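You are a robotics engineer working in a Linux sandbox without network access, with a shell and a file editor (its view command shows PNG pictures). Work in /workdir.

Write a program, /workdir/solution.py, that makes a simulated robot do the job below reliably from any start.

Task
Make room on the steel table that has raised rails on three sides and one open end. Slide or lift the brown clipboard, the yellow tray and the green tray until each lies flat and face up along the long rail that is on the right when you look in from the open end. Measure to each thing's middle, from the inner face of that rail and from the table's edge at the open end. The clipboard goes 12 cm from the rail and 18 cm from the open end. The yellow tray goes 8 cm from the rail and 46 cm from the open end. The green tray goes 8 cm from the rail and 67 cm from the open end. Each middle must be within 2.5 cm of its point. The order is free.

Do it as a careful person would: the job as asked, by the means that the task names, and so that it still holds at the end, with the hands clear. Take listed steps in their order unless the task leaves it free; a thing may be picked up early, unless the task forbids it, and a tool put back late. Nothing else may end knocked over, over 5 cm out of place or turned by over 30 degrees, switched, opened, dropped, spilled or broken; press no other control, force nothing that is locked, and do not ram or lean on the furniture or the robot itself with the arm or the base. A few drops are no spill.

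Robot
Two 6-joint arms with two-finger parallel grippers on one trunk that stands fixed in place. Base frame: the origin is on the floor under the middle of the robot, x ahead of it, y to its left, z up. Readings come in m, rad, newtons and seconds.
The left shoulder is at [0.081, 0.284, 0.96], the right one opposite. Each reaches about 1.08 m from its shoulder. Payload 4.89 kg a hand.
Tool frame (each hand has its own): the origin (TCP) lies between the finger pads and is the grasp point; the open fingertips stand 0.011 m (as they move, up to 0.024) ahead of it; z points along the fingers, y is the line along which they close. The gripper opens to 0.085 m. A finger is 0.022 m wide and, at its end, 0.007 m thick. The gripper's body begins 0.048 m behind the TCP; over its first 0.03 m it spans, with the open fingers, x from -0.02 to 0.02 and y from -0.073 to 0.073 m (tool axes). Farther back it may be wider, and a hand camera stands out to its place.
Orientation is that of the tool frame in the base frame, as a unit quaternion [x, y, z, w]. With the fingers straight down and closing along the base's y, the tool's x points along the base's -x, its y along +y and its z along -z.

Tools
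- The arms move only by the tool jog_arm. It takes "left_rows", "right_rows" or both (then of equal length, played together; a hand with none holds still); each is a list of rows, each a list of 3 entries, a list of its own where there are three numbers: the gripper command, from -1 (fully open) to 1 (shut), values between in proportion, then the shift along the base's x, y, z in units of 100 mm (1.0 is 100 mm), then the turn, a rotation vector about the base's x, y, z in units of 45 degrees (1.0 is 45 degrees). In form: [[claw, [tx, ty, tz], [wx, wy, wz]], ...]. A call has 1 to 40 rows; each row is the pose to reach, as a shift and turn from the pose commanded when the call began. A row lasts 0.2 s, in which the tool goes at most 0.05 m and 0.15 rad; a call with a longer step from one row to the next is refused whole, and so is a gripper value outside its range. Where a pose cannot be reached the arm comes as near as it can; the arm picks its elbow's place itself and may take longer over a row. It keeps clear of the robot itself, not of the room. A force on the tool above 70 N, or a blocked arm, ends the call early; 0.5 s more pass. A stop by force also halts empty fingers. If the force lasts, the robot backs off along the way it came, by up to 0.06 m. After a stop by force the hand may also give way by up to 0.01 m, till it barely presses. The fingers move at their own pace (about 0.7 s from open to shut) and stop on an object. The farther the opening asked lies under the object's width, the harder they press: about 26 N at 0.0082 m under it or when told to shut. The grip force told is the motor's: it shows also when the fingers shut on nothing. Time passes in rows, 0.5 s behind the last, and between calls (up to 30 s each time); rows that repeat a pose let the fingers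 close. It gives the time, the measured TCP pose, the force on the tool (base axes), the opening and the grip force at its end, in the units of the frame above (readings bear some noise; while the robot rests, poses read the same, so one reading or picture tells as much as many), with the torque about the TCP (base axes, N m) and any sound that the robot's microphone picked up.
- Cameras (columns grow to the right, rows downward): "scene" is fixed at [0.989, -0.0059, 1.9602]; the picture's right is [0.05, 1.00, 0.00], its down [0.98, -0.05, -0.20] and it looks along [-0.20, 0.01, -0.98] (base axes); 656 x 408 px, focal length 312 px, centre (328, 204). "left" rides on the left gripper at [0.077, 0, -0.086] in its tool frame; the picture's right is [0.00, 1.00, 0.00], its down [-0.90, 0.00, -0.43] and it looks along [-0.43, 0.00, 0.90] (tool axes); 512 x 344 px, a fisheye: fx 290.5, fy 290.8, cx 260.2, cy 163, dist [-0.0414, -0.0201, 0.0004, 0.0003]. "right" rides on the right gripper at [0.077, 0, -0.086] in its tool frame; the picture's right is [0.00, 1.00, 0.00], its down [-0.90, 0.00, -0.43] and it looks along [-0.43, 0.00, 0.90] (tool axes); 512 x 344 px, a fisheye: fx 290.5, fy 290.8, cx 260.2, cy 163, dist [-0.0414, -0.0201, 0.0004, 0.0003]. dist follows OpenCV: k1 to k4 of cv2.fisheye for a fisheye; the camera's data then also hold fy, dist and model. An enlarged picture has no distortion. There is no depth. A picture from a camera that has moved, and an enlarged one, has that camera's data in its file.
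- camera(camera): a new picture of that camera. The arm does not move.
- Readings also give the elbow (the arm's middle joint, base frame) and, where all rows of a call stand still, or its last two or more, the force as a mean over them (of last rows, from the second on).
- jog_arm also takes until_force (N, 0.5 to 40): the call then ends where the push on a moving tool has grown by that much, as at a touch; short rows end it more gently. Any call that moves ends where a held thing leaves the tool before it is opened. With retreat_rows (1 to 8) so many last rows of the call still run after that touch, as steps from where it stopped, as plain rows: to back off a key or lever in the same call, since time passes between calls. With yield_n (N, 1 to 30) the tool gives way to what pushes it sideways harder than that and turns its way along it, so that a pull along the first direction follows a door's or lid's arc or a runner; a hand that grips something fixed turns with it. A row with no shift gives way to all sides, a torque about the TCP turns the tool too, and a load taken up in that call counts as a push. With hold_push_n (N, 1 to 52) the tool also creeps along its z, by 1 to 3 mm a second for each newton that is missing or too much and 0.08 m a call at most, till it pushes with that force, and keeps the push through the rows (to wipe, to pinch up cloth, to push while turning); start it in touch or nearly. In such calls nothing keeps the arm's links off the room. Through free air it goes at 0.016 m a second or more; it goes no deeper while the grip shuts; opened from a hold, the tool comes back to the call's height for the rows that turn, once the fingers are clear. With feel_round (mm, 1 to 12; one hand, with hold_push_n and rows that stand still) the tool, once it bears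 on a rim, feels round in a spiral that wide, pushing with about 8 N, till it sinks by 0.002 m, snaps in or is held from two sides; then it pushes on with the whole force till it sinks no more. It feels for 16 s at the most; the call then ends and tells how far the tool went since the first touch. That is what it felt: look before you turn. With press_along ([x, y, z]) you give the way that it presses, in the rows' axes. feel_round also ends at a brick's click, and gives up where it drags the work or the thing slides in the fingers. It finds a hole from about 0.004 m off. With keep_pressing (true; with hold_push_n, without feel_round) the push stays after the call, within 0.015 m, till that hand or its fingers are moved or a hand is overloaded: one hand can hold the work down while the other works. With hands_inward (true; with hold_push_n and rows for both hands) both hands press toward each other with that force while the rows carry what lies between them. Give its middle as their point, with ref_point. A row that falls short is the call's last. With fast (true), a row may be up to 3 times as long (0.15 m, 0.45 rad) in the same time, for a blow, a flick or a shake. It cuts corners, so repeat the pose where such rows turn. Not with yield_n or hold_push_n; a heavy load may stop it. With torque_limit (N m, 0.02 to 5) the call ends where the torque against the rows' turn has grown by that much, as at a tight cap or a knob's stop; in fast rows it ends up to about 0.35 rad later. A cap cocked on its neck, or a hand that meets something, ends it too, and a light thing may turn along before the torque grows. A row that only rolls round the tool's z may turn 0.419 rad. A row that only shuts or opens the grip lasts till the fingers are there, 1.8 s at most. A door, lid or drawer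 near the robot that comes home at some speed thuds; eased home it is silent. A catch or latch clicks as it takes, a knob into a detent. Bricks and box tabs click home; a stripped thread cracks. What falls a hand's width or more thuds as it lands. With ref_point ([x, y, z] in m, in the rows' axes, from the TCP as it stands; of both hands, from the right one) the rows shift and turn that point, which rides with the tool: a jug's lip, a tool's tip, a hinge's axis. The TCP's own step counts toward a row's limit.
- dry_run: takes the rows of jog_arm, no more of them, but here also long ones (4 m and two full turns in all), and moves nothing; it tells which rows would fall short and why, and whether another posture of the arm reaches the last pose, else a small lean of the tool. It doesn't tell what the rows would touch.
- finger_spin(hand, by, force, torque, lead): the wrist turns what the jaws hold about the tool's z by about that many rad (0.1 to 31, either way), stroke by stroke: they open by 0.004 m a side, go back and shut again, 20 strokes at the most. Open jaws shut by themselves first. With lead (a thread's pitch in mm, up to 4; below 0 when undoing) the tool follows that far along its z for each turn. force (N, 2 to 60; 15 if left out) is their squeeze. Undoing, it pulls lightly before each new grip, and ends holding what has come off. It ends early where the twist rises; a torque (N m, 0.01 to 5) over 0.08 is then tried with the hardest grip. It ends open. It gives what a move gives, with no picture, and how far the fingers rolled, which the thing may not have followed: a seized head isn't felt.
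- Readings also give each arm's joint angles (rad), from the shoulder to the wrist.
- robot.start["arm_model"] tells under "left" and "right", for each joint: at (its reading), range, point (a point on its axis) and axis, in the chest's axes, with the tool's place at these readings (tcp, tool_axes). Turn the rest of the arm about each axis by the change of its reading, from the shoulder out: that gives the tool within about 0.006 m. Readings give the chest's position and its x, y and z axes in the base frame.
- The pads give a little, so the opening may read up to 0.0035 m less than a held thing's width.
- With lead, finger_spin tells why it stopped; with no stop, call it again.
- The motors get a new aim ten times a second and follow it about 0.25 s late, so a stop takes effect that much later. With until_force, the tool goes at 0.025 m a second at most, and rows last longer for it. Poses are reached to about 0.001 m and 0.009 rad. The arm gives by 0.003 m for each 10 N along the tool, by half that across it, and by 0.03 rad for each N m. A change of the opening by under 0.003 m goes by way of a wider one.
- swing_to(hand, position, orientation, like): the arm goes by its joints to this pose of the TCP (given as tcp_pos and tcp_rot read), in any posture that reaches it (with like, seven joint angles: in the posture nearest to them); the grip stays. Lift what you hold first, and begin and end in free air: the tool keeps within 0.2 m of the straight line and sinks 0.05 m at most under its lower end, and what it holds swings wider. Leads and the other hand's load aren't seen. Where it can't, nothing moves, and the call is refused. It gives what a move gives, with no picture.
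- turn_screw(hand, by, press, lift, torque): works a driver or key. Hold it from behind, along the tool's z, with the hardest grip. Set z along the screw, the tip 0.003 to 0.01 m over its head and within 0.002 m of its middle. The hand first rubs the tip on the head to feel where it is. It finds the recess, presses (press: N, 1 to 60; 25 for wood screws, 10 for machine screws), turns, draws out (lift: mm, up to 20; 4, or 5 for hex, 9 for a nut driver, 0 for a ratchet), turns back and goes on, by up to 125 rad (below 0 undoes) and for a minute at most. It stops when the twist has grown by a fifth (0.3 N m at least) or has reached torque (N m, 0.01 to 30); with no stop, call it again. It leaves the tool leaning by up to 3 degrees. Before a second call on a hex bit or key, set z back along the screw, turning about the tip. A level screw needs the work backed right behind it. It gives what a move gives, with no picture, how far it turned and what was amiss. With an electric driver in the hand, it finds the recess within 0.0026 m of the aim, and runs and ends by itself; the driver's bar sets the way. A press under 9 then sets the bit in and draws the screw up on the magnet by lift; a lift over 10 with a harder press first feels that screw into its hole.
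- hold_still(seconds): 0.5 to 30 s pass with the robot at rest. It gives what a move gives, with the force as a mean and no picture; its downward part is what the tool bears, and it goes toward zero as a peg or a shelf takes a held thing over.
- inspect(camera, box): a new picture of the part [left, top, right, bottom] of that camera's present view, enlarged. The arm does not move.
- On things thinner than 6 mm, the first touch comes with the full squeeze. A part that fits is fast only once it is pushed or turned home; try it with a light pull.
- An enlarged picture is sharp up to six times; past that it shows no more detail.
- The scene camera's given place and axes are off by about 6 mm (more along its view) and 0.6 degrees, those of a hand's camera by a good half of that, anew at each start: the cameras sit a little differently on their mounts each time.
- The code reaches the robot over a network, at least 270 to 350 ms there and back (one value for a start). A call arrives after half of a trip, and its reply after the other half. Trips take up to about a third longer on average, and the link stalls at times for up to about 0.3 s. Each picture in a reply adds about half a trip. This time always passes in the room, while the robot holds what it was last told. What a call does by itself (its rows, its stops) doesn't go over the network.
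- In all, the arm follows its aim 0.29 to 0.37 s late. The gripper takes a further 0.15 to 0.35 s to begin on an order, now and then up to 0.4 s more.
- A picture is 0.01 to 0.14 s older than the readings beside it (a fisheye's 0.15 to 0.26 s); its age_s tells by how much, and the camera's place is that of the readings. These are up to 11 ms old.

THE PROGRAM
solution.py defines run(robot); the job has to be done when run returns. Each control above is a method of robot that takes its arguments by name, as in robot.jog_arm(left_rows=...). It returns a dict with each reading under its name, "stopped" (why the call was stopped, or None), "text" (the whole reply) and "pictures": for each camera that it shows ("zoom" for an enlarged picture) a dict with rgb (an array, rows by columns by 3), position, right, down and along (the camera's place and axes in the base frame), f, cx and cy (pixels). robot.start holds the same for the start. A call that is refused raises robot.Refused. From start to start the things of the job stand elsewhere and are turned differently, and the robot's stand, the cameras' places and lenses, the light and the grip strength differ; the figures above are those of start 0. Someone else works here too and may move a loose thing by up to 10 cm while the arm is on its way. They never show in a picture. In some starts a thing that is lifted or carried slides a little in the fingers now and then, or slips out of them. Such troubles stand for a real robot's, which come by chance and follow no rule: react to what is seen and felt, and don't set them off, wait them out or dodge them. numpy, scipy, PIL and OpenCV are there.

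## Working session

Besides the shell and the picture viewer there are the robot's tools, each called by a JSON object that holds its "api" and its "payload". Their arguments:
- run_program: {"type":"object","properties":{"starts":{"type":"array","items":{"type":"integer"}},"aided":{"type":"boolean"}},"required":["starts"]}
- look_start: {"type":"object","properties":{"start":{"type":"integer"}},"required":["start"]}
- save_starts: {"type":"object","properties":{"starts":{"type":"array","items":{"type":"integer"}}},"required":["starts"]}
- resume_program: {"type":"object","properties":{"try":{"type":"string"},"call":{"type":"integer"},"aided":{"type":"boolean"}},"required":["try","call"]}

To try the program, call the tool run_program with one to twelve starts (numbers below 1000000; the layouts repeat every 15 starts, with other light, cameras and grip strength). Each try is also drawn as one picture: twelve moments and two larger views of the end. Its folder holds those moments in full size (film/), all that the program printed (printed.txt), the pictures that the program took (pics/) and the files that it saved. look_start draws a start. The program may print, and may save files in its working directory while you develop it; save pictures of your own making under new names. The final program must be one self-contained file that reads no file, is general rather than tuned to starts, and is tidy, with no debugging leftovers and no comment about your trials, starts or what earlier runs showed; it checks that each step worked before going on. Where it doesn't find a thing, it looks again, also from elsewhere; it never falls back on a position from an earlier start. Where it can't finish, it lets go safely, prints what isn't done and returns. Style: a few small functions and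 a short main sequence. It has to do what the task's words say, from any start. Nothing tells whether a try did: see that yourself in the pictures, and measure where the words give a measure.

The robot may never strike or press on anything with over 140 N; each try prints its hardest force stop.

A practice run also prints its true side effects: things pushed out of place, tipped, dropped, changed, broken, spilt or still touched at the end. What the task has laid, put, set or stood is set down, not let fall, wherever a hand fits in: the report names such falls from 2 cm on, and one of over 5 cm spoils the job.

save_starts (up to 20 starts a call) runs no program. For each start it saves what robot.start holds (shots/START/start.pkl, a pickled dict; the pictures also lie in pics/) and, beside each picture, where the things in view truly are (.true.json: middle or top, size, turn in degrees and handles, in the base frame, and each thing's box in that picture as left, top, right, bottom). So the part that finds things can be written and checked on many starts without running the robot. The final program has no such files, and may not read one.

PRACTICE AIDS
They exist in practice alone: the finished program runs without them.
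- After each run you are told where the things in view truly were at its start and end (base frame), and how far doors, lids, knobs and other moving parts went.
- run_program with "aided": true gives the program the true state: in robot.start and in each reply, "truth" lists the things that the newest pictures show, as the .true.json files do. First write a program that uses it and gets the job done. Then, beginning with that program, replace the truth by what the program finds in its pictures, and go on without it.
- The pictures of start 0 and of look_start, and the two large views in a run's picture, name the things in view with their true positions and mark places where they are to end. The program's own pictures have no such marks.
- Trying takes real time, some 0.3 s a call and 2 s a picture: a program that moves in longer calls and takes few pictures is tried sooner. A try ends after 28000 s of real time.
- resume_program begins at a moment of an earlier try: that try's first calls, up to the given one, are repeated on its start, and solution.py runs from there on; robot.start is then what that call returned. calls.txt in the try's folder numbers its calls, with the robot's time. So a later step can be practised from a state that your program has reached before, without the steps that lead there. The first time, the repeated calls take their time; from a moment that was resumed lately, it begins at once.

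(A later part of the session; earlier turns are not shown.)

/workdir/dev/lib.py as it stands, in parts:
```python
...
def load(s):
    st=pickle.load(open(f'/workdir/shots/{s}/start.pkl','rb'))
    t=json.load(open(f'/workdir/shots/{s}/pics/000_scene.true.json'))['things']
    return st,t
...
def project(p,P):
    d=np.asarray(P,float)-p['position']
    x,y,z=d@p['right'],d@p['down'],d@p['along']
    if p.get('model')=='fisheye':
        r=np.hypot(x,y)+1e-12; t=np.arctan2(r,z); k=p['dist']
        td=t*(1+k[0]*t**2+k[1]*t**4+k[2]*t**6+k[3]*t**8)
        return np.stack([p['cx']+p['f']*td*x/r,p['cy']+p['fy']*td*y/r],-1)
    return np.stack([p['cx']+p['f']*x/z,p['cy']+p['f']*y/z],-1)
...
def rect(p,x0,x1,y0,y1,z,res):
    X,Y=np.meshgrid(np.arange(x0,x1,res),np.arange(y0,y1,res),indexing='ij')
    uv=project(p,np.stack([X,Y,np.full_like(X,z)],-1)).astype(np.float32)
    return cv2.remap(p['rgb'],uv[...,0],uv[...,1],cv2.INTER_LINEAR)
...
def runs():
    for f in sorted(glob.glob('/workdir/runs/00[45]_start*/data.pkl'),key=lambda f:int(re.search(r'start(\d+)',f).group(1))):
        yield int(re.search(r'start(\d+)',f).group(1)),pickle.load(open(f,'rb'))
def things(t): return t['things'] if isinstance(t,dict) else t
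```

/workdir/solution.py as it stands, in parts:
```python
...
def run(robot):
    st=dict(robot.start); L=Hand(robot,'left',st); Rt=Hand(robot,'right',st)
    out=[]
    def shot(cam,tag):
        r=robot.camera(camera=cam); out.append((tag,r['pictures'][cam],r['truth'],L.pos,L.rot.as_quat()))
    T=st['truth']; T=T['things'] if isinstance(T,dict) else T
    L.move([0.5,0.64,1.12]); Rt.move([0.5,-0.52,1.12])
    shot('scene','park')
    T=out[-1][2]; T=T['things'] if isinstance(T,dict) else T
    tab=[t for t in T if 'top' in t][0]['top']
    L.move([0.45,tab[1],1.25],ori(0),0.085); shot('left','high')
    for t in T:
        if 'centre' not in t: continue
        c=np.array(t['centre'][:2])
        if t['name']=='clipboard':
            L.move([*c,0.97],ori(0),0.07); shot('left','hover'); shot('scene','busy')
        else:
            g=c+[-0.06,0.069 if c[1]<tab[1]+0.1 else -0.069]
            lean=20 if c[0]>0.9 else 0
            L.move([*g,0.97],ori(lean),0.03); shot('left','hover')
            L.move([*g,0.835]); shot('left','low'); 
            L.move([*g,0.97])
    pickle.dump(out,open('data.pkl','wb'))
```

View /workdir/pics/z.png

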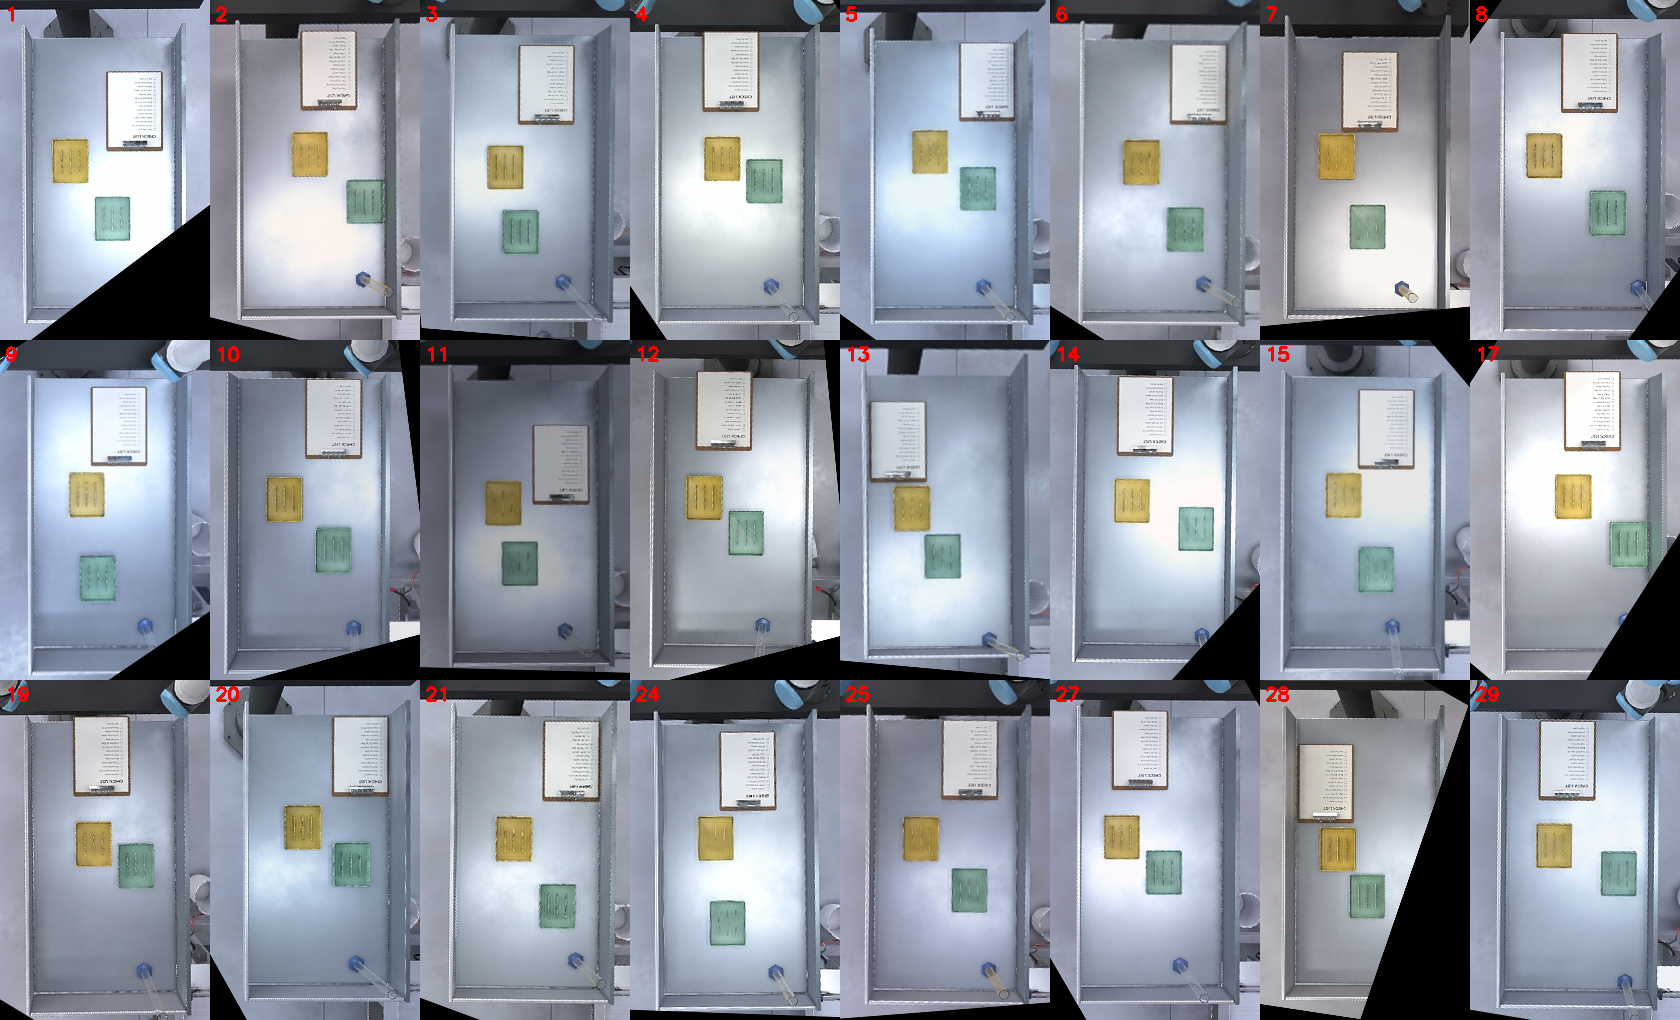

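```bash
cd /workdir/dev; cat > c1.py <<'E'
from lib import *
np.set_printoptions(precision=2,suppress=True,linewidth=200)
def feats(rgb):
    l=np.log(rgb.astype(float)+8)
    return l[...,0]-l[...,1], l[...,1]-l[...,2], l[...,1]
rows={}
for s,d in runs():
    for tag,p,t,_,_ in d:
        if tag not in('park','hover','low'): continue
        T=things(d[0][2]); top=[x for x in T if 'top' in x][0]['top']
        m=rect(p,top[0]-.5,top[0]+.45,top[1]-.26,top[1]+.26,.78,.002)
        a,b,g=feats(m); ok=m.max(-1)>70
        grey=ok&(abs(a)<.15)&(abs(b+.05)<.2)
        a0,b0=np.median(a[grey]),np.median(b[grey])
        rows.setdefault(tag+'grey',[]).append([a0,b0,*np.percentile(a[grey]-a0,[1,99]),*np.percentile(b[grey]-b0,[1,99])])
        a=a-a0;b=b-b0
        for n,k in dict(y=(b>.4)&(a<.28),g=(a<-.13)&(b>0.02),br=(a>.28)&(b>.1)).items():
            k=k&ok
            if k.sum()>300: rows.setdefault(tag+n,[]).append([*np.percentile(a[k],[5,50,95]),*np.percentile(b[k],[5,50,95])])
for k,v in sorted(rows.items()):
    v=np.array(v); print(k,len(v),'min',v.min(0),'max',v.max(0))
ims=[]
for s,d in list(runs())[1:24:6]:
    ims.append(np.hstack([cv2.resize(p['rgb'],(256,172),interpolation=cv2.INTER_AREA) for tag,p,*_ in d if tag in('high','hover','low')]))
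cv2.imwrite('/workdir/pics/z.png',np.vstack(ims)[:,:,::-1])
E
python3 c1.py
```

```text
hoverbr 31 min [0.28 0.29 0.3  0.28 0.32 0.36] max [0.29 0.31 0.34 0.32 0.37 1.14]
hoverg 59 min [-0.33 -0.3  -0.25  0.02  0.02  0.04] max [-0.21 -0.17 -0.13  0.17  0.19  0.23]
hovergrey 72 min [-0.14 -0.16 -0.06  0.02 -0.15  0.04] max [ 0.01 -0.   -0.01  0.2  -0.02  0.17]
hovery 64 min [0.05 0.1  0.15 0.42 0.49 0.67] max [0.18 0.2  0.26 0.64 0.81 1.07]
lowbr 13 min [0.28 0.29 0.3  0.29 0.34 0.39] max [0.28 0.32 0.33 1.13 1.18 1.27]
lowg 32 min [-0.35 -0.24 -0.18  0.09  0.13  0.19] max [-0.23 -0.18 -0.13  0.16  0.19  0.25]
lowgrey 48 min [-0.14 -0.16 -0.15  0.02 -0.08  0.06] max [ 0.01 -0.03 -0.01  0.18 -0.02  0.22]
lowy 36 min [0.05 0.14 0.18 0.45 0.58 0.8 ] max [0.18 0.21 0.27 0.64 0.81 1.1 ]
parkbr 4 min [0.28 0.29 0.31 0.26 0.29 0.35] max [0.28 0.3  0.32 0.3  0.36 0.41]
parkg 24 min [-0.28 -0.22 -0.18  0.09  0.11  0.12] max [-0.19 -0.16 -0.13  0.15  0.17  0.2 ]
parkgrey 24 min [-0.12 -0.13 -0.15  0.05 -0.07  0.07] max [ 0.01 -0.   -0.02  0.13 -0.02  0.14]
parky 24 min [0.14 0.16 0.18 0.41 0.47 0.57] max [0.18 0.2  0.23 0.54 0.74 0.91]
```

View /workdir/pics/z.png

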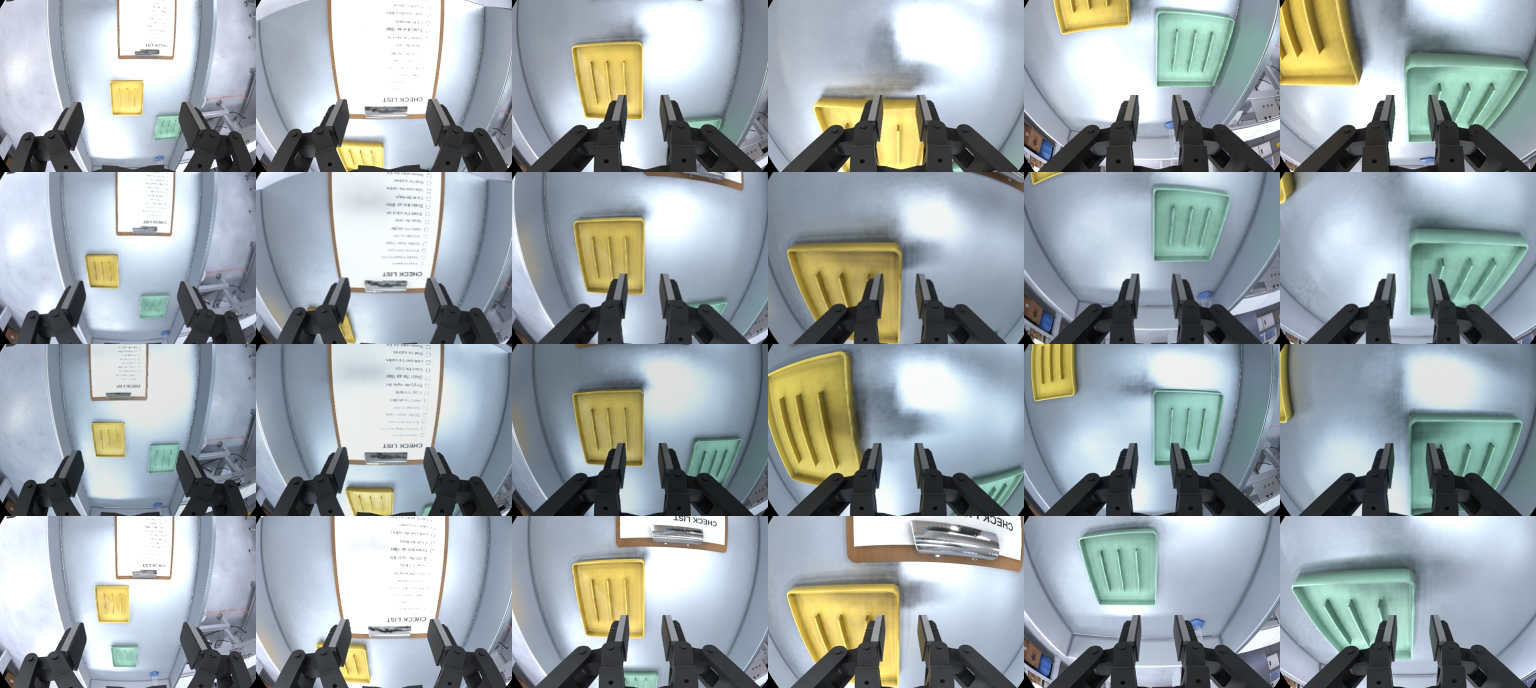

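```bash
cd /workdir/dev; cat > per.py <<'E'
from collections import namedtuple

import cv2
import numpy as np
from scipy.optimize import minimize

TABLE_Z, TABLE_LENGTH, TABLE_WIDTH = 0.78, 1.046, 0.572
RAIL_HEIGHT, RAIL_THICKNESS = 0.11, 0.014

Thing = namedtuple("Thing", "name half height rim hue hue_span chroma goal")
CLIPBOARD = Thing("clipboard", (0.160, 0.114), 0.003, 0.010, 45, 25, 0.30, (0.18, 0.12))
YELLOW = Thing("yellow tray", (0.088, 0.071), 0.020, 0.071, 12, 22, 0.55, (0.46, 0.08))
GREEN = Thing("green tray", (0.088, 0.071), 0.020, 0.071, -55, 45, 0.20, (0.67, 0.08))
THINGS = (CLIPBOARD, YELLOW, GREEN)


def place(pose, points):
    """Points given in the frame `pose` = (x, y, yaw), in the frame that the pose is given in."""
    pose, points = np.asarray(pose, float), np.asarray(points, float)
    cos, sin, x, y = np.cos(pose[..., 2]), np.sin(pose[..., 2]), points[..., 0], points[..., 1]
    return np.stack([pose[..., 0] + cos * x - sin * y, pose[..., 1] + sin * x + cos * y], -1)


def compose(frame, pose):
    return np.append(place(frame, pose[:2]), frame[2] + pose[2])


def relative(frame, pose):
    return compose((0, 0, -frame[2]), np.subtract(pose, (frame[0], frame[1], 0)))


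def project(picture, xy, height):
    """Pixels of the points at `height` over the table."""
    z = np.broadcast_to(TABLE_Z + height, xy.shape[:-1])
    rays = np.concatenate([xy, z[..., None]], -1) - picture["position"]
    x, y, depth = (rays @ picture[axis] for axis in ("right", "down", "along"))
    if picture.get("model") == "fisheye":
        radius = np.hypot(x, y) + 1e-9
        angle = np.minimum(np.arctan2(radius, depth), 1.4)
        scale = angle * np.polyval([*picture["dist"][::-1], 1], angle ** 2) / radius
    else:
        scale = 1 / np.maximum(depth, 1e-3)
    return np.stack([picture["cx"] + picture["f"] * scale * x,
                     picture["cy"] + picture.get("fy", picture["f"]) * scale * y], -1)


def sample(image, pixels, outside=0.0):
    rows = np.atleast_3d(pixels.T).T if False else pixels.reshape(-1, *pixels.shape[-2:])
    return cv2.remap(image, rows.astype(np.float32), None, cv2.INTER_LINEAR,
                     borderValue=outside).reshape(pixels.shape[:-1])


def climb(score, start, steps):
    """The nearest maximum of `score`."""
    simplex = np.vstack([np.zeros(len(steps)), np.eye(len(steps))])
    best = minimize(lambda d: -score(start + d * steps), simplex[0], method="Nelder-Mead",
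                    options=dict(initial_simplex=simplex, xatol=0.02, fatol=1))
    return start + best.x * steps


def tint(picture, thing):
    """How much each pixel has of the thing's colour, 0 to 1; NaN where it is as dark as the fingers."""
    rgb = cv2.GaussianBlur(picture["rgb"].astype(np.float32), (0, 0), 0.7)
    log = np.log(rgb + 8)
    colour = log[..., :2] - log[..., 1:]
    lit = rgb.max(-1) > 0.45 * np.median(rgb)
    colour -= np.median(colour[lit & (np.abs(colour + 0.06).max(-1) < 0.16)], axis=0)
    off_hue = np.abs(np.degrees(np.arctan2(colour[..., 0], colour[..., 1])) - thing.hue)
    strength = np.clip(np.linalg.norm(colour, axis=-1) / thing.chroma * 1.3 - 0.3, 0, 1)
    return np.where(lit, strength * np.clip(3 - 3 * off_hue / thing.hue_span, 0, 1), np.nan).astype(np.float32)


def outline(thing):
    """Points along the four sides, and the outward normal at each."""
    along = np.linspace(-0.85, 0.85, 24)[:, None]
    normals = np.array([(1, 0), (-1, 0), (0, 1), (0, -1)])[:, None]
    return (normals + along * normals[..., ::-1]) * thing.half, normals


def contrast(picture, colour, thing, pose, reach):
    """How much the colour drops across the thing's outline, by side and point; NaN where hidden."""
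    points, normals = outline(thing)
    eye = relative(pose, (*picture["position"][:2], 0))[:2]
    height = thing.height * (((eye - points) * normals).sum(-1) < 0)
    inner, outer = (sample(colour, project(picture, place(pose, points + step * normals), height), np.nan)
                    for step in (-reach, reach))
    return inner - outer


def refine(picture, colour, thing, pose):
    for reach in (0.008, 0.003):
        pose = climb(lambda p: np.nansum(contrast(picture, colour, thing, p, reach)), pose, (reach, reach, 5 * reach))
    return pose


def search(picture, colour, thing, table, cell=0.004):
    """The pose on the table where the thing's coloured area fits best."""
    def grid(x, y):
        return np.stack(np.meshgrid(np.arange(*x, cell), np.arange(*y, cell), indexing="ij"), -1)
    size = cell * round((np.hypot(*thing.half) + 0.02) / cell)
    area = grid((-size - 0.05, TABLE_LENGTH + size), (-size, TABLE_WIDTH + size))
    view = np.nan_to_num(sample(colour, project(picture, place(table, area), thing.height / 2)))
    view[np.abs(area[..., 1] - TABLE_WIDTH / 2) > TABLE_WIDTH / 2 + 0.02] = 0
    patch = grid((-size, size + cell / 2), (-size, size + cell / 2))
    best = (-np.inf, None)
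    for yaw in np.radians(np.arange(-90, 90, 3)):
        depth = np.min(thing.half - np.abs(place((0, 0, -yaw), patch)), -1)
        template = np.where((depth > 0) & (depth < thing.rim), 1, -0.5 * (depth > -0.015) * (depth < thing.rim + 0.01))
        _, score, _, (column, row) = cv2.minMaxLoc(cv2.matchTemplate(view, template.astype(np.float32), cv2.TM_CCORR))
        if score > best[0]:
            best = (score, (*(area[row, column] + size), yaw))
    return compose(table, best[1])


def table_edges():
    def line(a, b, count):
        points = np.linspace(a, b, count)
        return np.stack([points, points + 0.002 * np.sign(np.subtract(b, a))])
    rail = ((0, 0), (0, RAIL_HEIGHT), (RAIL_THICKNESS, RAIL_HEIGHT))
    lengthwise = [line((0.1, y, z), (TABLE_LENGTH - 0.1, y, z), 30)
                  for out, z in rail for y in (-out, TABLE_WIDTH + out)]
    crosswise = [line((TABLE_LENGTH + out, 0.02, z), (TABLE_LENGTH + out, TABLE_WIDTH - 0.02, z), 15) for out, z in rail]
    crosswise += [line((0, 0.01, 0), (0, TABLE_WIDTH - 0.01, 0), 45)]
    crosswise += [line((0, y, 0.02), (0, y, RAIL_HEIGHT), 6) for y in (0, TABLE_WIDTH)]
    return np.concatenate(lengthwise, 1), np.concatenate(crosswise, 1)


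def edge_scorer(picture):
    grey = cv2.GaussianBlur(np.log(picture["rgb"].mean(-1, dtype=np.float32) + 8), (0, 0), 0.8)
    slope_y, slope_x = np.gradient(grey)

    def score(fits, edges):
        fits = np.atleast_2d(fits)[:, None]
        a, b = (project(picture, place(fits, ends), ends[:, 2] + fits[..., 3]) for ends in edges)
        way = (b - a) / (np.linalg.norm(b - a, axis=-1, keepdims=True) + 1e-9)
        across = np.abs(sample(slope_x, a) * way[..., 1] - sample(slope_y, a) * way[..., 0])
        return (across / (across + 0.03)).mean(-1)
    return score


def find_table(picture):
    score = edge_scorer(picture)
    lengthwise, crosswise = table_edges()
    both = np.concatenate([lengthwise, crosswise], 1)
    fits = []
    for rise in np.arange(-0.04, 0.041, 0.02):
        trials = np.array([(0.25, y, yaw, rise) for y in np.arange(-0.6, 0.1, 0.004) for yaw in np.arange(-0.16, 0.161, 0.008)])
        fit = trials[np.argmax(score(trials, lengthwise))]
        trials = np.array([(*place(fit, (x, 0)), *fit[2:]) for x in np.arange(-0.15, 0.3, 0.003)])
        fit = trials[np.argmax(score(trials, crosswise))]
        fits.append(climb(lambda f: score(f, both)[0], fit, (0.003, 0.003, 0.005, 0.01)))
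    fits=np.array(fits)
    best = fits[np.argmax(score(fits, both))]
    return best, score(best, lengthwise)[0], score(best, crosswise)[0]
E
cat > e1.py <<'E'
from lib import *
import per,time
from per import *
np.set_printoptions(precision=1,suppress=True,linewidth=200)
def tr(t):
    T=things(t); top=[x for x in T if 'top' in x][0]['top']
    return np.array([top[0]-.53,top[1]-.286,0]),[np.array([*x['centre'][:2],np.radians(x['yaw']+90)]) for x in T if x['name'] in('clipboard','syringe tray')]
if __name__=='__main__':
  E=[];res={}
  for s,d in runs():
    tag,p,t,_,_=d[0]; tab,P=tr(t); t0=time.time()
    fit,s1,s2=find_table(p); t1=time.time()
    q=dict(p); q['position']=p['position']-[0,0,fit[3]]
    errs=[];Q=[];qs=[]
    for th,pt in zip(THINGS,P):
        c=tint(q,th); po=refine(q,c,th,search(q,c,th,fit[:3])); Q.append(po)
        errs+=list((relative(fit[:3],po)-relative(tab,pt))*[1000,1000,57.3]); qs.append(np.nanmean(contrast(q,c,th,po,.005),1).min())
    print(s,(fit-[*tab,0])*[1000,1000,57.3,1000],'%.2f %.2f'%(s1,s2),np.array(errs),np.array(qs)*10,'%.1f %.1f'%(t1-t0,time.time()-t1)); E.append(errs); res[s]=(fit,Q)
  print(np.mean(E,0),np.std(E,0)); pickle.dump(res,open('fits.pkl','wb'))
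E
python3 e1.py
```

```text
1 [-119.5   -9.8    0.3   -9. ] 0.68 0.44 [116.5   0.2  -0.  117.6  -1.4   0.  119.3  -1.2  -0.2] [2.4 9.7 9.8] 2.2 0.7
2 [ 39.9  -6.8   0.3 -16.9] 0.75 0.47 [ -3.8  45.4 -89.9 -44.9  -0.9   0.2 -43.2   3.    0.2] [0.  7.8 5.3] 2.6 1.1
3 [-4.9 -8.2 -0.3 21.5] 0.51 0.65 [-11.   -0.7   0.1  -9.    3.9  -0.  -18.6  -1.7  -0.2] [0.  0.4 4.8] 2.6 1.6
4 [-25.8 -10.9  -0.   -6. ] 0.74 0.66 [18.6  0.4 -0.  20.5  0.6  0.  21.2  2.4  0.2] [nan 9.8 9.6] 2.8 1.0
5 [19.8  1.7 -0.  15.4] 0.62 0.68 [ 28.8  42.1 -89.7 -10.7   1.5  -0.5 -18.9  -8.   -0.6] [-0.   1.1  6.2] 2.6 1.1
6 [ 1.6  4.1 -0.8  1.4] 0.68 0.60 [ 42.7  48.  -89.4   2.8   1.5   0.6   3.3   4.5   0.6] [-0.   7.4  8.8] 2.7 1.3
7 [-2.8  7.  -0.2 -2.8] 0.71 0.65 [-0.7 -0.2  0.  -0.4 -1.2  0.1  2.3 -0.8  0. ] [0.4 8.7 8.5] 3.3 1.8
8 [-76.3   1.5  -0.2  -2.2] 0.72 0.44 [73.6  1.4 -0.  75.   1.7  0.  76.1  2.2  0. ] [4.3 9.1 9.6] 3.2 1.1
9 [-31.8  -1.7   0.1 -17.8] 0.67 0.44 [34.5  1.1 -0.3 36.2  0.6  0.1 40.3  0.8  0.1] [0.4 6.8 8.2] 2.8 1.1
10 [ -5.5 -32.6   0.1 -28.2] 0.67 0.51 [ 7.2 11.1 -0.2 13.3  3.6 -0.2 19.1 10.5  0.1] [-3.3  9.6  7.5] 2.7 1.1
11 [ 8.4  3.8  0.  -6.3] 0.72 0.53 [ 41.9  47.7 -89.8  -0.3  -1.6   0.3   2.5   0.4   0.2] [-0.   7.8  8.5] 2.8 1.1
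12 [-90.6  -7.3  -0.6 -42.7] 0.71 0.51 [129.1  48.2 -89.7  90.    2.4   0.1  94.1   7.7  -0.1] [0.  9.7 8.9] 2.5 1.1
13 [-10.6 -26.5   0.4  -4.5] 0.70 0.53 [ 44.6  43.7 -90.3   1.8  -0.8   0.1   5.8   1.1   0. ] [0.  8.2 8.7] 2.6 1.5
14 [-42.6   4.5  -0.7 -20. ] 0.78 0.61 [24.1 -1.3  0.  28.5 -1.   0.  29.8  1.4  0.1] [0.9 9.  9.9] 2.9 1.0
15 [-7.1 -6.1 -0.4 -5.7] 0.74 0.47 [0.7 0.  0.1 2.8 0.4 0.3 5.4 1.  0.3] [1.6 7.1 8.3] 2.8 1.1
17 [-65.6   2.3   0.1  26.7] 0.56 0.52 [65.9 -3.   0.2 66.8 -1.7 -0.1 60.6 -7.2  0.1] [0.1 2.4 1.4] 2.6 1.2
19 [ -6.7 -11.3   0.7  -1.5] 0.69 0.58 [20.5  0.6 -0.1 23.3 -0.1  0.1 24.4  0.3  0.1] [nan 9.  8.5] 2.6 1.3
20 [-24.8  21.2  -0.1 -22.3] 0.62 0.61 [ 48.8  44.9 -89.8   7.5  -3.8   0.1  10.1   0.1   0. ] [0.  9.7 7. ] 4.4 1.1
21 [-15.2  15.9  -0.7  -4.8] 0.70 0.61 [ 48.1  46.6 -89.5   5.5  -0.2   0.4   7.7   2.3   0. ] [-0.   8.7  8.2] 2.9 1.2
24 [ 9.8 -9.   0.5 -8.9] 0.75 0.66 [ 8.1 -0.4  0.2  9.7 -0.5  0.4 13.5 -0.3  0.1] [0.6 8.3 8.5] 3.0 1.2
25 [-8.8  5.9 -0.5 -1.2] 0.68 0.65 [ 8.5  0.1  0.3 10.7  0.8 -0.1 11.4  1.4  0.2] [0.2 8.2 8.5] 3.4 1.6
27 [-80.6  -8.5  -0.2 -17. ] 0.71 0.48 [68.7 -0.8  0.1 73.2 -0.2  0.3 73.8  1.6  0.1] [1.2 9.6 9.1] 3.2 1.5
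28 [-10.7   1.8  -0.3 -25.4] 0.44 0.47 [-1.  -2.   0.1  1.4 -1.9  0.1  2.5 -0.9  0. ] [ nan  9.9 10. ] 2.9 1.0
29 [-24.4  12.1  -0.5  -7.4] 0.80 0.59 [26.8 -0.5  0.1 29.4  0.2  0.1 30.2  1.3  0.1] [2.  8.7 9. ] 2.7 1.2
[ 35.1  15.5 -29.9  22.9   0.1   0.1  23.9   0.9   0.1] [35.3 21.6 42.3 36.2  1.7  0.2 36.7  3.7  0.2]/workdir/dev/e1.py:17: RuntimeWarning: Mean of empty slice
  errs+=list((relative(fit[:3],po)-relative(tab,pt))*[1000,1000,57.3]); qs.append(np.nanmean(contrast(q,c,th,po,.005),1).min())
```

```bash
cd /workdir/dev; cat > e2.py <<'E'
from e1 import *
import matplotlib
E
python3 -c "import matplotlib" 2>&1 | tail -1; cat > e2.py <<'E'
from e1 import *
from scipy.optimize import least_squares
# calibrate every scene camera from the things' true places (edges of trays and clipboard), then average edge profiles
from scipy.spatial.transform import Rotation as R
res=pickle.load(open('fits.pkl','rb'))
cal={}
for s,d in runs():
    tag,p,t,_,_=d[0]; tab,P=tr(t); fit,Q=res[s]
    q=dict(p); q['position']=p['position']-[0,0,fit[3]]
    cs=[tint(q,th) for th in THINGS]
    f0=np.array([*(tab[:2]+(Q[1][:2]-P[1][:2]+Q[2][:2]-P[2][:2])/2),0,fit[3]])
    def sc(f,reach):
        q=dict(p); q['position']=p['position']-[0,0,f[3]]
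        return sum(np.nansum(contrast(q,c,th,compose(f[:3],relative(tab,pt)),reach)[(2 if th is CLIPBOARD else 0):]) for c,th,pt in zip(cs,THINGS,P))
    f=f0
    for reach in(.008,.004,.004): f=climb(lambda f:sc(f,reach),f,(.003,.003,.005,.015))
    cal[s]=f; print(s,(f-[*tab,0])*[1000,1000,57.3,1000],end=' | ')
pickle.dump(cal,open('cal.pkl','wb'))
S={s:edge_scorer(d[0][1]) for s,d in runs()}
def line(a,b,n=40):
    pts=np.linspace(a,b,n); return np.stack([pts,pts+.002*np.sign(np.subtract(b,a))])
def img(fn,A,B):
    return np.array([[np.mean([S[s](cal[s],fn(a,z))[0] for s in S]) for a in A] for z in B])
Z=np.arange(.14,-.021,-.004); off=np.arange(-.04,.0401,.002)
ims=[img(lambda a,z:line((.1,a,z),(.7,a,z)),off,Z),img(lambda a,z:line((.1,.572+a,z),(.7,.572+a,z)),off,Z),img(lambda a,z:line((1.046+a,.02,z),(1.046+a,.3,z)),off,Z),img(lambda a,z:line((a,.02,z),(a,.2,z)),off,Z)]
print()
from scipy.ndimage import maximum_filter
for m in ims:
    k=np.argwhere((m==maximum_filter(m,5))&(m>.45)); print([(round(off[j]*1000),round(Z[i]*1000),round(float(m[i,j]),2)) for i,j in k])
cv2.imwrite('/workdir/pics/z.png',cv2.resize(np.hstack(ims)*330,None,fx=5,fy=10,interpolation=cv2.INTER_NEAREST))
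E
python3 e2.py
```

```text
ModuleNotFoundError: No module named 'matplotlib'
1 [-2.3 -8.2  0.1 -5.7] | 2 [ -1.5  -9.3   0.5 -10.7] | 3 [-15.3   2.8  -0.4 -19.5] | 4 [ -4.1 -11.7   0.1  -2.1] | 5 [  2.7   6.2   0.  -25.5] | 6 [ 7.6  2.5 -0.3  1.6] | 7 [ 0.2  6.7 -0.3  7.2] | 8 [-0.5  2.9 -0.1 -2.7] | 9 [ 2.3 -2.   0.1 -8.2] | 10 [  1.7 -19.8  -0.1   2.2] | 11 [10.4  2.8  0.1 -5.7] | 12 [ -4.5   1.6  -0.5 -14.3] | 13 [ -4.9 -28.7   0.6  -0.1] | 14 [-13.9   3.5  -0.6 -13.2] | 15 [-3.7 -6.2 -0.3 -1.4] | 17 [ 4.2  4.9  0.2 -1.2] | 19 [ 17.1 -10.2   0.7  -3.4] | 20 [-15.3  11.5  -0.   -1.6] | 21 [-8.  13.8 -0.6  4.5] | 24 [ 21.2 -10.1   0.6  -1.3] | 25 [ 2.6  6.2 -0.4 -4.7] | 27 [ -6.5 -10.8  -0.  -12.3] | 28 [ -8.9   0.5  -0.3 -21. ] | 29 [ 5.8 11.3 -0.4 -4.9] | 
[(-16, 100, 0.69), (-4, 92, 0.85), (-16, 56, 0.69), (-18, 32, 0.65), (-6, 8, 0.65), (2, 8, 0.72), (-12, -12, 0.63)]
[(14, 112, 0.58), (0, 104, 0.72), (22, 60, 0.53), (-2, -12, 0.72)]
[(40, 104, 0.78), (24, 32, 0.64), (40, 0, 0.73)]
[(28, 140, 0.48), (-12, 76, 0.47), (-38, 24, 0.48), (-4, -4, 0.77), (-32, -20, 0.47)][ WARN:0@96.562] global loadsave.cpp:1063 imwrite_ Unsupported depth image for selected encoder is fallbacked to CV_8U.
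```

View /workdir/pics/z.png

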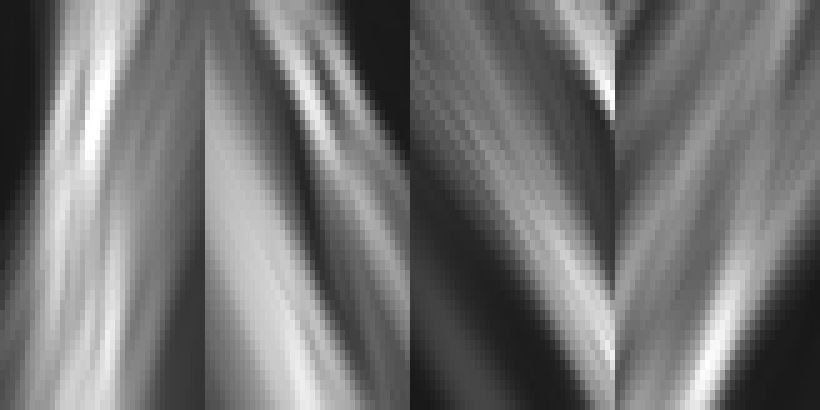

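```bash
cd /workdir/dev; sed -i 's/0.78, 1.046, 0.572/0.78, 1.086, 0.572/; s/RAIL_THICKNESS = 0.11, 0.014/RAIL_THICKNESS = 0.10, 0.014/' per.py; sed -i 's/1\.046/1.086/g' e2.py; python3 e2.py 2>/dev/null | tail -4; python3 e1.py 2>/dev/null | cut -c1-130
```

```text
[(-16, 100, 0.69), (-4, 92, 0.85), (-16, 56, 0.69), (-18, 32, 0.65), (-6, 8, 0.65), (2, 8, 0.72), (-12, -12, 0.63)]
[(14, 112, 0.58), (0, 104, 0.72), (22, 60, 0.53), (-2, -12, 0.72)]
[(2, 100, 0.79), (-16, 32, 0.64), (0, 0, 0.73)]
[(28, 140, 0.48), (-12, 76, 0.47), (-38, 24, 0.48), (-4, -4, 0.77), (-32, -20, 0.47)]
1 [-111.2  -10.2    0.4    0.5] 0.63 0.45 [110.6  -1.2  -0.2 110.1  -1.2  -0.2 110.3  -2.7  -0.4] [3.3 9.6 9.8] 3.2 1.2
2 [-0.4 -8.5  0.4 -9.7] 0.74 0.67 [ 40.3  45.7 -90.   -2.2  -1.3   0.2  -1.    1.   -0.1] [0.  7.3 5.3] 3.0 1.4
3 [-83.7  -4.   -0.3  -3.3] 0.56 0.58 [66.3  1.8  0.1 68.4  1.4 -0.7 65.6  0.6 -0. ] [1.6 8.  9.8] 2.7 1.2
4 [-19.  -10.8  -0.    2.8] 0.71 0.71 [13.5 -1.2  0.  14.3 -0.8 -0.1 14.1 -0.4  0.2] [nan 9.5 9.7] 2.6 1.1
5 [  2.4   2.6  -0.1 -16.5] 0.69 0.72 [ 40.1  49.4 -89.9   1.4   2.7   0.7  -1.    2.9   0.3] [-0.   5.7  6.9] 2.8 1.2
6 [ 5.6  2.5 -0.6  8.1] 0.67 0.72 [ 42.1  46.3 -89.6   0.4   0.4   1.    0.2   1.6   0.1] [-0.   6.5  8.9] 2.9 1.2
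7 [-0.4  8.3 -0.3  3.2] 0.69 0.74 [-0.7 -1.3  0.2 -1.2 -1.3  0.1 -0.  -1.1  0.1] [0.6 8.7 8.7] 2.6 1.4
8 [ 0.3  1.9 -0.2 -3.1] 0.63 0.63 [-3.3  1.2  0.1 -1.5  1.7  0.  -0.6  2.7  0. ] [4.1 9.1 9.6] 3.1 1.3
9 [  2.9  -2.2  -0.  -10.8] 0.62 0.61 [-1.5  1.  -0.2 -1.9  2.   0.4  0.9  2.7  0.2] [0.7 5.7 8.7] 3.5 1.3
10 [-21.6 -17.8  -0.1  13.3] 0.69 0.51 [20.1 -1.6 -0.1 20.8  0.2  0.  18.9 -0.3  0.2] [3.1 8.  9.9] 3.0 1.1
11 [11.2  4.6 -0.1  2.7] 0.70 0.69 [ 39.7  46.2 -89.6  -1.7  -2.8  -0.1  -0.9  -1.    0.3] [0.  7.4 8.4] 2.4 0.8
12 [-82.5   3.4  -0.6 -12.8] 0.72 0.60 [74.2 -0.3 -0.1 76.5 -0.3  0.2 77.4  0.6  0. ] [3.5 9.6 9.9] 2.6 0.8
13 [ -3.9 -27.5   0.5   3.6] 0.66 0.70 [ 41.   45.  -90.4  -2.6  -1.    0.1   0.1  -0.1   0.1] [0.  7.7 8.8] 2.7 0.9
14 [-14.5   3.   -0.5 -12. ] 0.73 0.71 [-1.9 -0.   0.   0.6 -0.2 -0.2  1.8 -0.  -0.1] [1.6 8.7 9.9] 3.0 0.7
15 [-3.9 -8.1 -0.2 -0.6] 0.70 0.73 [-0.2  1.  -0.1 -0.6  1.3 -0.   1.4 -0.1 -0.1] [1.5 6.6 8.5] 2.3 0.9
17 [-68.2   2.2   0.1  14.7] 0.62 0.47 [69.7 -2.3  0.2 68.1 -1.3 -0.5 67.4 -2.6  0.3] [3.7 8.5 1.5] 2.7 0.7
19 [-4.3 -9.5  0.6  9.8] 0.71 0.66 [17.1 -1.8  0.1 18.  -0.8 -0.  18.  -2.2  0.1] [nan 8.  8.7] 2.2 0.7
20 [-15.6  15.3   0.   -2.2] 0.66 0.72 [ 44.3  42.8 -89.9   0.2  -4.    0.1   0.3  -3.8   0.1] [0.  9.3 8.8] 2.3 0.7
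21 [-10.6  16.2  -0.8   2.6] 0.67 0.75 [ 43.5  45.6 -89.5   1.3  -0.3   0.5   1.3   1.7   0.2] [0.  8.3 8.5] 2.5 0.7
24 [23.6 -9.4  0.6 -3.3] 0.72 0.77 [-4.7 -0.7  0.1 -3.6 -0.3  0.4 -1.3 -0.7 -0.1] [0.4 8.2 8.7] 2.3 0.7
25 [-1.9  6.2 -0.4  7.6] 0.67 0.79 [ 50.   45.8 -89.7   4.8   0.    0.3   4.8  -1.2   0.1] [0.  7.1 8.6] 2.4 0.7
27 [-71.2 -11.5   0.   -0.6] 0.68 0.60 [63.8 -0.9  0.1 65.1 -1.2 -0.  64.1 -2.4 -0.2] [2.5 8.8 9.5] 2.2 0.8
28 [ -9.3   2.5  -0.4 -21.5] 0.44 0.59 [-1.8 -1.4  0.3 -0.3 -0.7  0.3 -0.1  0.2 -0. ] [ nan  9.8 10. ] 2.3 0.9
29 [ 5.4 11.4 -0.5 -3.1] 0.77 0.77 [-2.6 -0.1  0.  -0.9  0.6  0.2 -0.3  0.8 -0.1] [2.2 8.5 9. ] 2.2 0.7
[ 31.7  15.  -29.9  18.1  -0.3   0.1  18.4  -0.2   0.1] [30.7 21.9 42.4 32.1  1.5  0.4 31.6  1.8  0.2]
```

{"api": "save_starts", "payload": {"starts": [100,101,102,103,104,105,106,107,108,109,110,111,112,113,114,115,116,117,118,119]}}

```text
shots/100: start.pkl, pics/000_scene.true.json, pics/000_right.true.json, pics/000_left.true.json
shots/101: start.pkl, pics/000_scene.true.json, pics/000_right.true.json, pics/000_left.true.json
shots/102: start.pkl, pics/000_scene.true.json, pics/000_right.true.json, pics/000_left.true.json
shots/103: start.pkl, pics/000_scene.true.json, pics/000_right.true.json, pics/000_left.true.json
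shots/104: start.pkl, pics/000_scene.true.json, pics/000_right.true.json, pics/000_left.true.json
shots/105: start.pkl, pics/000_scene.true.json, pics/000_right.true.json, pics/000_left.true.json
shots/106: start.pkl, pics/000_scene.true.json, pics/000_right.true.json, pics/000_left.true.json
shots/107: start.pkl, pics/000_scene.true.json, pics/000_right.true.json, pics/000_left.true.json
shots/108: start.pkl, pics/000_scene.true.json, pics/000_right.true.json, pics/000_left.true.json
shots/109: start.pkl, pics/000_scene.true.json, pics/000_right.true.json, pics/000_left.true.json
shots/110: start.pkl, pics/000_scene.true.json, pics/000_right.true.json, pics/000_left.true.json
shots/111: start.pkl, pics/000_scene.true.json, pics/000_right.true.json, pics/000_left.true.json
shots/112: start.pkl, pics/000_scene.true.json, pics/000_right.true.json, pics/000_left.true.json
shots/113: start.pkl, pics/000_scene.true.json, pics/000_right.true.json, pics/000_left.true.json
shots/114: start.pkl, pics/000_scene.true.json, pics/000_right.true.json, pics/000_left.true.json
shots/115: start.pkl, pics/000_scene.true.json, pics/000_right.true.json, pics/000_left.true.json
shots/116: start.pkl, pics/000_scene.true.json, pics/000_right.true.json, pics/000_left.true.json
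shots/117: start.pkl, pics/000_scene.true.json, pics/000_right.true.json, pics/000_left.true.json
shots/118: start.pkl, pics/000_scene.true.json, pics/000_right.true.json, pics/000_left.true.json
shots/119: start.pkl, pics/000_scene.true.json, pics/000_right.true.json, pics/000_left.true.json
```

{"api": "save_starts", "payload": {"starts": [120,121,122,123,124,125,126,127,128,129,130,131,132,133,134,135,136,137,138,139]}}

```text
shots/120: start.pkl, pics/000_scene.true.json, pics/000_right.true.json, pics/000_left.true.json
shots/121: start.pkl, pics/000_scene.true.json, pics/000_right.true.json, pics/000_left.true.json
shots/122: start.pkl, pics/000_scene.true.json, pics/000_right.true.json, pics/000_left.true.json
shots/123: start.pkl, pics/000_scene.true.json, pics/000_right.true.json, pics/000_left.true.json
shots/124: start.pkl, pics/000_scene.true.json, pics/000_right.true.json, pics/000_left.true.json
shots/125: start.pkl, pics/000_scene.true.json, pics/000_right.true.json, pics/000_left.true.json
shots/126: start.pkl, pics/000_scene.true.json, pics/000_right.true.json, pics/000_left.true.json
shots/127: start.pkl, pics/000_scene.true.json, pics/000_right.true.json, pics/000_left.true.json
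shots/128: start.pkl, pics/000_scene.true.json, pics/000_right.true.json, pics/000_left.true.json
shots/129: start.pkl, pics/000_scene.true.json, pics/000_right.true.json, pics/000_left.true.json
shots/130: start.pkl, pics/000_scene.true.json, pics/000_right.true.json, pics/000_left.true.json
shots/131: start.pkl, pics/000_scene.true.json, pics/000_right.true.json, pics/000_left.true.json
shots/132: start.pkl, pics/000_scene.true.json, pics/000_right.true.json, pics/000_left.true.json
shots/133: start.pkl, pics/000_scene.true.json, pics/000_right.true.json, pics/000_left.true.json
shots/134: start.pkl, pics/000_scene.true.json, pics/000_right.true.json, pics/000_left.true.json
shots/135: start.pkl, pics/000_scene.true.json, pics/000_right.true.json, pics/000_left.true.json
shots/136: start.pkl, pics/000_scene.true.json, pics/000_right.true.json, pics/000_left.true.json
shots/137: start.pkl, pics/000_scene.true.json, pics/000_right.true.json, pics/000_left.true.json
shots/138: start.pkl, pics/000_scene.true.json, pics/000_right.true.json, pics/000_left.true.json
shots/139: start.pkl, pics/000_scene.true.json, pics/000_right.true.json, pics/000_left.true.json
```

{"api": "save_starts", "payload": {"starts": [140,141,142,143,144,145,146,147,148,149,150,151,152,153,154,155,156,157,158,159]}}

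```text
shots/140: start.pkl, pics/000_scene.true.json, pics/000_right.true.json, pics/000_left.true.json
shots/141: start.pkl, pics/000_scene.true.json, pics/000_right.true.json, pics/000_left.true.json
shots/142: start.pkl, pics/000_scene.true.json, pics/000_right.true.json, pics/000_left.true.json
shots/143: start.pkl, pics/000_scene.true.json, pics/000_right.true.json, pics/000_left.true.json
shots/144: start.pkl, pics/000_scene.true.json, pics/000_right.true.json, pics/000_left.true.json
shots/145: start.pkl, pics/000_scene.true.json, pics/000_right.true.json, pics/000_left.true.json
shots/146: start.pkl, pics/000_scene.true.json, pics/000_right.true.json, pics/000_left.true.json
shots/147: start.pkl, pics/000_scene.true.json, pics/000_right.true.json, pics/000_left.true.json
shots/148: start.pkl, pics/000_scene.true.json, pics/000_right.true.json, pics/000_left.true.json
shots/149: start.pkl, pics/000_scene.true.json, pics/000_right.true.json, pics/000_left.true.json
shots/150: start.pkl, pics/000_scene.true.json, pics/000_right.true.json, pics/000_left.true.json
shots/151: start.pkl, pics/000_scene.true.json, pics/000_right.true.json, pics/000_left.true.json
shots/152: start.pkl, pics/000_scene.true.json, pics/000_right.true.json, pics/000_left.true.json
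shots/153: start.pkl, pics/000_scene.true.json, pics/000_right.true.json, pics/000_left.true.json
shots/154: start.pkl, pics/000_scene.true.json, pics/000_right.true.json, pics/000_left.true.json
shots/155: start.pkl, pics/000_scene.true.json, pics/000_right.true.json, pics/000_left.true.json
shots/156: start.pkl, pics/000_scene.true.json, pics/000_right.true.json, pics/000_left.true.json
shots/157: start.pkl, pics/000_scene.true.json, pics/000_right.true.json, pics/000_left.true.json
shots/158: start.pkl, pics/000_scene.true.json, pics/000_right.true.json, pics/000_left.true.json
shots/159: start.pkl, pics/000_scene.true.json, pics/000_right.true.json, pics/000_left.true.json
```

```bash
cd /workdir/dev; python3 - <<'E'
s=open('per.py').read()
i=s.index('def table_edges')
s=s[:i]+'''def table_edges():
    """Weighted points (x, y, z, dx, dy, dz, weight) on the table's lengthwise edges and at its two ends."""
    def line(a, b, count, weight=1.0):
        return [(*point, *np.sign(np.subtract(b, a)), weight) for point in np.linspace(a, b, count)]
    lengthwise, ends = [], line((0, 0.01, 0), (0, TABLE_WIDTH - 0.01, 0), 40)
    for out, z in ((0, 0), (0, RAIL_HEIGHT), (RAIL_THICKNESS, RAIL_HEIGHT)):
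        ends += line((TABLE_LENGTH + out, 0.02, z), (TABLE_LENGTH + out, TABLE_WIDTH - 0.02, z), 20)
        for y in (-out, TABLE_WIDTH + out):
            lengthwise += line((0.1, y, z), (TABLE_LENGTH - 0.1, y, z), 30)
            ends += line((0.005, y, z), (0.05, y, z), 6) + line((-0.05, y, z), (-0.01, y, z), 6, -1.0)
    for y in (0, TABLE_WIDTH):
        ends += line((0, y, 0.02), (0, y, RAIL_HEIGHT), 6)
    return np.array(lengthwise), np.array(ends)


def edge_scorer(picture):
    grey = cv2.GaussianBlur(np.log(picture["rgb"].mean(-1, dtype=np.float32) + 8), (0, 0), SIG)
    slope_y, slope_x = np.gradient(grey)

    def score(fits, edges):
        fits = np.atleast_2d(fits)[:, None]
        a, b = (project(picture, place(fits, points), points[:, 2] + fits[..., 3])
                for points in (edges[:, :3], edges[:, :3] + 0.002 * edges[:, 3:6]))
        way = (b - a) / (np.linalg.norm(b - a, axis=-1, keepdims=True) + 1e-9)
        across = np.abs(sample(slope_x, a, np.nan) * way[..., 1] - sample(slope_y, a, np.nan) * way[..., 0])
        return np.nan_to_num(across / (across + SAT), nan=NEU) @ edges[:, 6] / edges[:, 6].sum()
    return score

SIG,SAT,NEU=0.8,0.02,0.5
def find_table(picture):
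    score = edge_scorer(picture)
    lengthwise, ends = table_edges()
    edges = np.vstack([lengthwise, ends])
    fits = []
    for rise in np.arange(-0.03, 0.031, 0.015):
        trials = np.array([(0.25, y, yaw, rise) for y in np.arange(-0.6, 0.1, 0.004) for yaw in np.arange(-0.16, 0.161, 0.008)])
        fit = trials[np.argmax(score(trials, lengthwise))]
        trials = np.array([(*place(fit, (x, 0)), *fit[2:]) for x in np.arange(-0.15, 0.3, 0.002)])
        fit = trials[np.argmax(score(trials, ends))]
        fits.append(climb(lambda f: score(f, edges)[0], fit, (0.003, 0.003, 0.005, 0.01)))
    fits=np.array(fits)
    best = fits[np.argmax(score(fits, edges))]
    return best, score(best, lengthwise)[0], score(best, ends)[0]
'''
open('per.py','w').write(s)
E
cat > e3.py <<'E'
from e1 import *
import sys,os,warnings; warnings.simplefilter('ignore')
from multiprocessing import Pool
def cases():
    for s,d in runs(): yield 'p%d'%s,d[0][1],d[0][2]
    for s in sorted(map(int,os.listdir('/workdir/shots'))):
        st,t=load(s); yield str(s),st['pictures']['scene'],t
def one(a):
    n,p,t=a; tab,P=tr(t)
    fit,s1,s2=find_table(p)
    q=dict(p); q['position']=p['position']-[0,0,fit[3]]
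    if len(P)<3: return n,s1,s2,fit[3],np.zeros(4)
    errs=[]
    for th,pt in zip(THINGS[1:],P[1:]):
        c=tint(q,th); po=refine(q,c,th,search(q,c,th,fit[:3]))
        errs+=list((relative(fit[:3],po)-relative(tab,pt))[:2]*1000)
    return n,s1,s2,fit[3],np.array(errs)
if __name__=='__main__':
    cv2.setNumThreads(1)
    R=Pool(2).map(one,list(cases()))
    for n,s1,s2,dz,e in R:
        if abs(e).max()>5 or min(s1,s2)<.6: print(n,'%.2f %.2f %.0f'%(s1,s2,dz*1000),e)
    E=np.array([r[4] for r in R]); ok=abs(E).max(1)<10; print(len(R),ok.sum(),E[ok].mean(0),E[ok].std(0))
E
time python3 e3.py
```

```text
p4 0.74 0.94 11 [ 8.4 -1.9  7.8 -2.5]
p8 0.76 0.80 9 [ 6.6  0.9  6.2 -1.8]
4 0.70 0.94 12 [ 8.3 -1.9  7.6 -2.6]
8 0.70 0.82 12 [ 8.1  0.4  7.3 -3. ]
18 0.72 0.85 -8 [-2.5  5.8 -0.   5.8]
104 0.63 0.90 18 [ 7.6 -0.4  8.3 -2.3]
117 0.73 0.75 -3 [61.6 -0.7 61.  -2. ]
124 0.69 0.94 20 [ 6.4  0.2  7.5 -2.8]
139 0.68 0.85 3 [ 5.2  0.5  5.2 -0.1]
144 0.70 0.92 23 [ 6.1 -0.1  5.7 -1.5]
147 0.68 0.66 8 [18.1 -0.8 17.5 -1.7]
154 0.71 0.95 5 [ 5.3  0.7  7.1 -1.2]
156 0.72 0.85 -13 [0.3 5.4 1.4 5.4]
158 0.71 0.82 18 [ 7.  -0.7  4.1 -2.9]
159 0.76 0.87 -3 [ 9.5  1.1 10.4  1.1]
104 101 [ 0.5 -0.2  0.8 -0.1] [2.8 1.6 2.5 1.8]
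real	3m40.042s
user	6m7.564s
sys	0m34.684s
```

```bash
cd /workdir/dev; cat > v2.py <<'E'
from e1 import *
ims=[]
for s in (117,147,159,4,8,104):
    st,t=load(s); p=st['pictures']['scene']; tab,P=tr(t)
    fit,_,_=find_table(p); q=dict(p); q['position']=p['position']-[0,0,fit[3]]
    g=np.stack(np.meshgrid(np.arange(-.16,.16,.0015),np.arange(-.1,.68,.0015),indexing='ij'),-1)
    uv=project(q,place(fit[:3],g),0.).astype(np.float32)
    m=cv2.remap(p['rgb'],uv,None,cv2.INTER_CUBIC); m[107,::10]=(255,0,0); m[107,1::10]=(255,0,0)
    cv2.putText(m,str(s),(5,20),0,.6,(255,0,0),2); ims.append(m); print(s,p['position'],tab)
cv2.imwrite('/workdir/pics/z.png',np.vstack([np.hstack(ims[i:i+3]) for i in (0,3)])[:,:,::-1])
E
python3 v2.py
```

```text
117 [ 0.7 -0.1  2. ] [ 0.2 -0.2  0. ]
147 [0.9 0.2 2. ] [ 0.2 -0.2  0. ]
159 [0.8 0.1 2. ] [ 0.2 -0.2  0. ]
4 [ 0.7 -0.1  2. ] [ 0.2 -0.2  0. ]
8 [ 0.5 -0.2  2. ] [ 0.2 -0.2  0. ]
104 [0.9 0.2 2. ] [ 0.2 -0.2  0. ]
```

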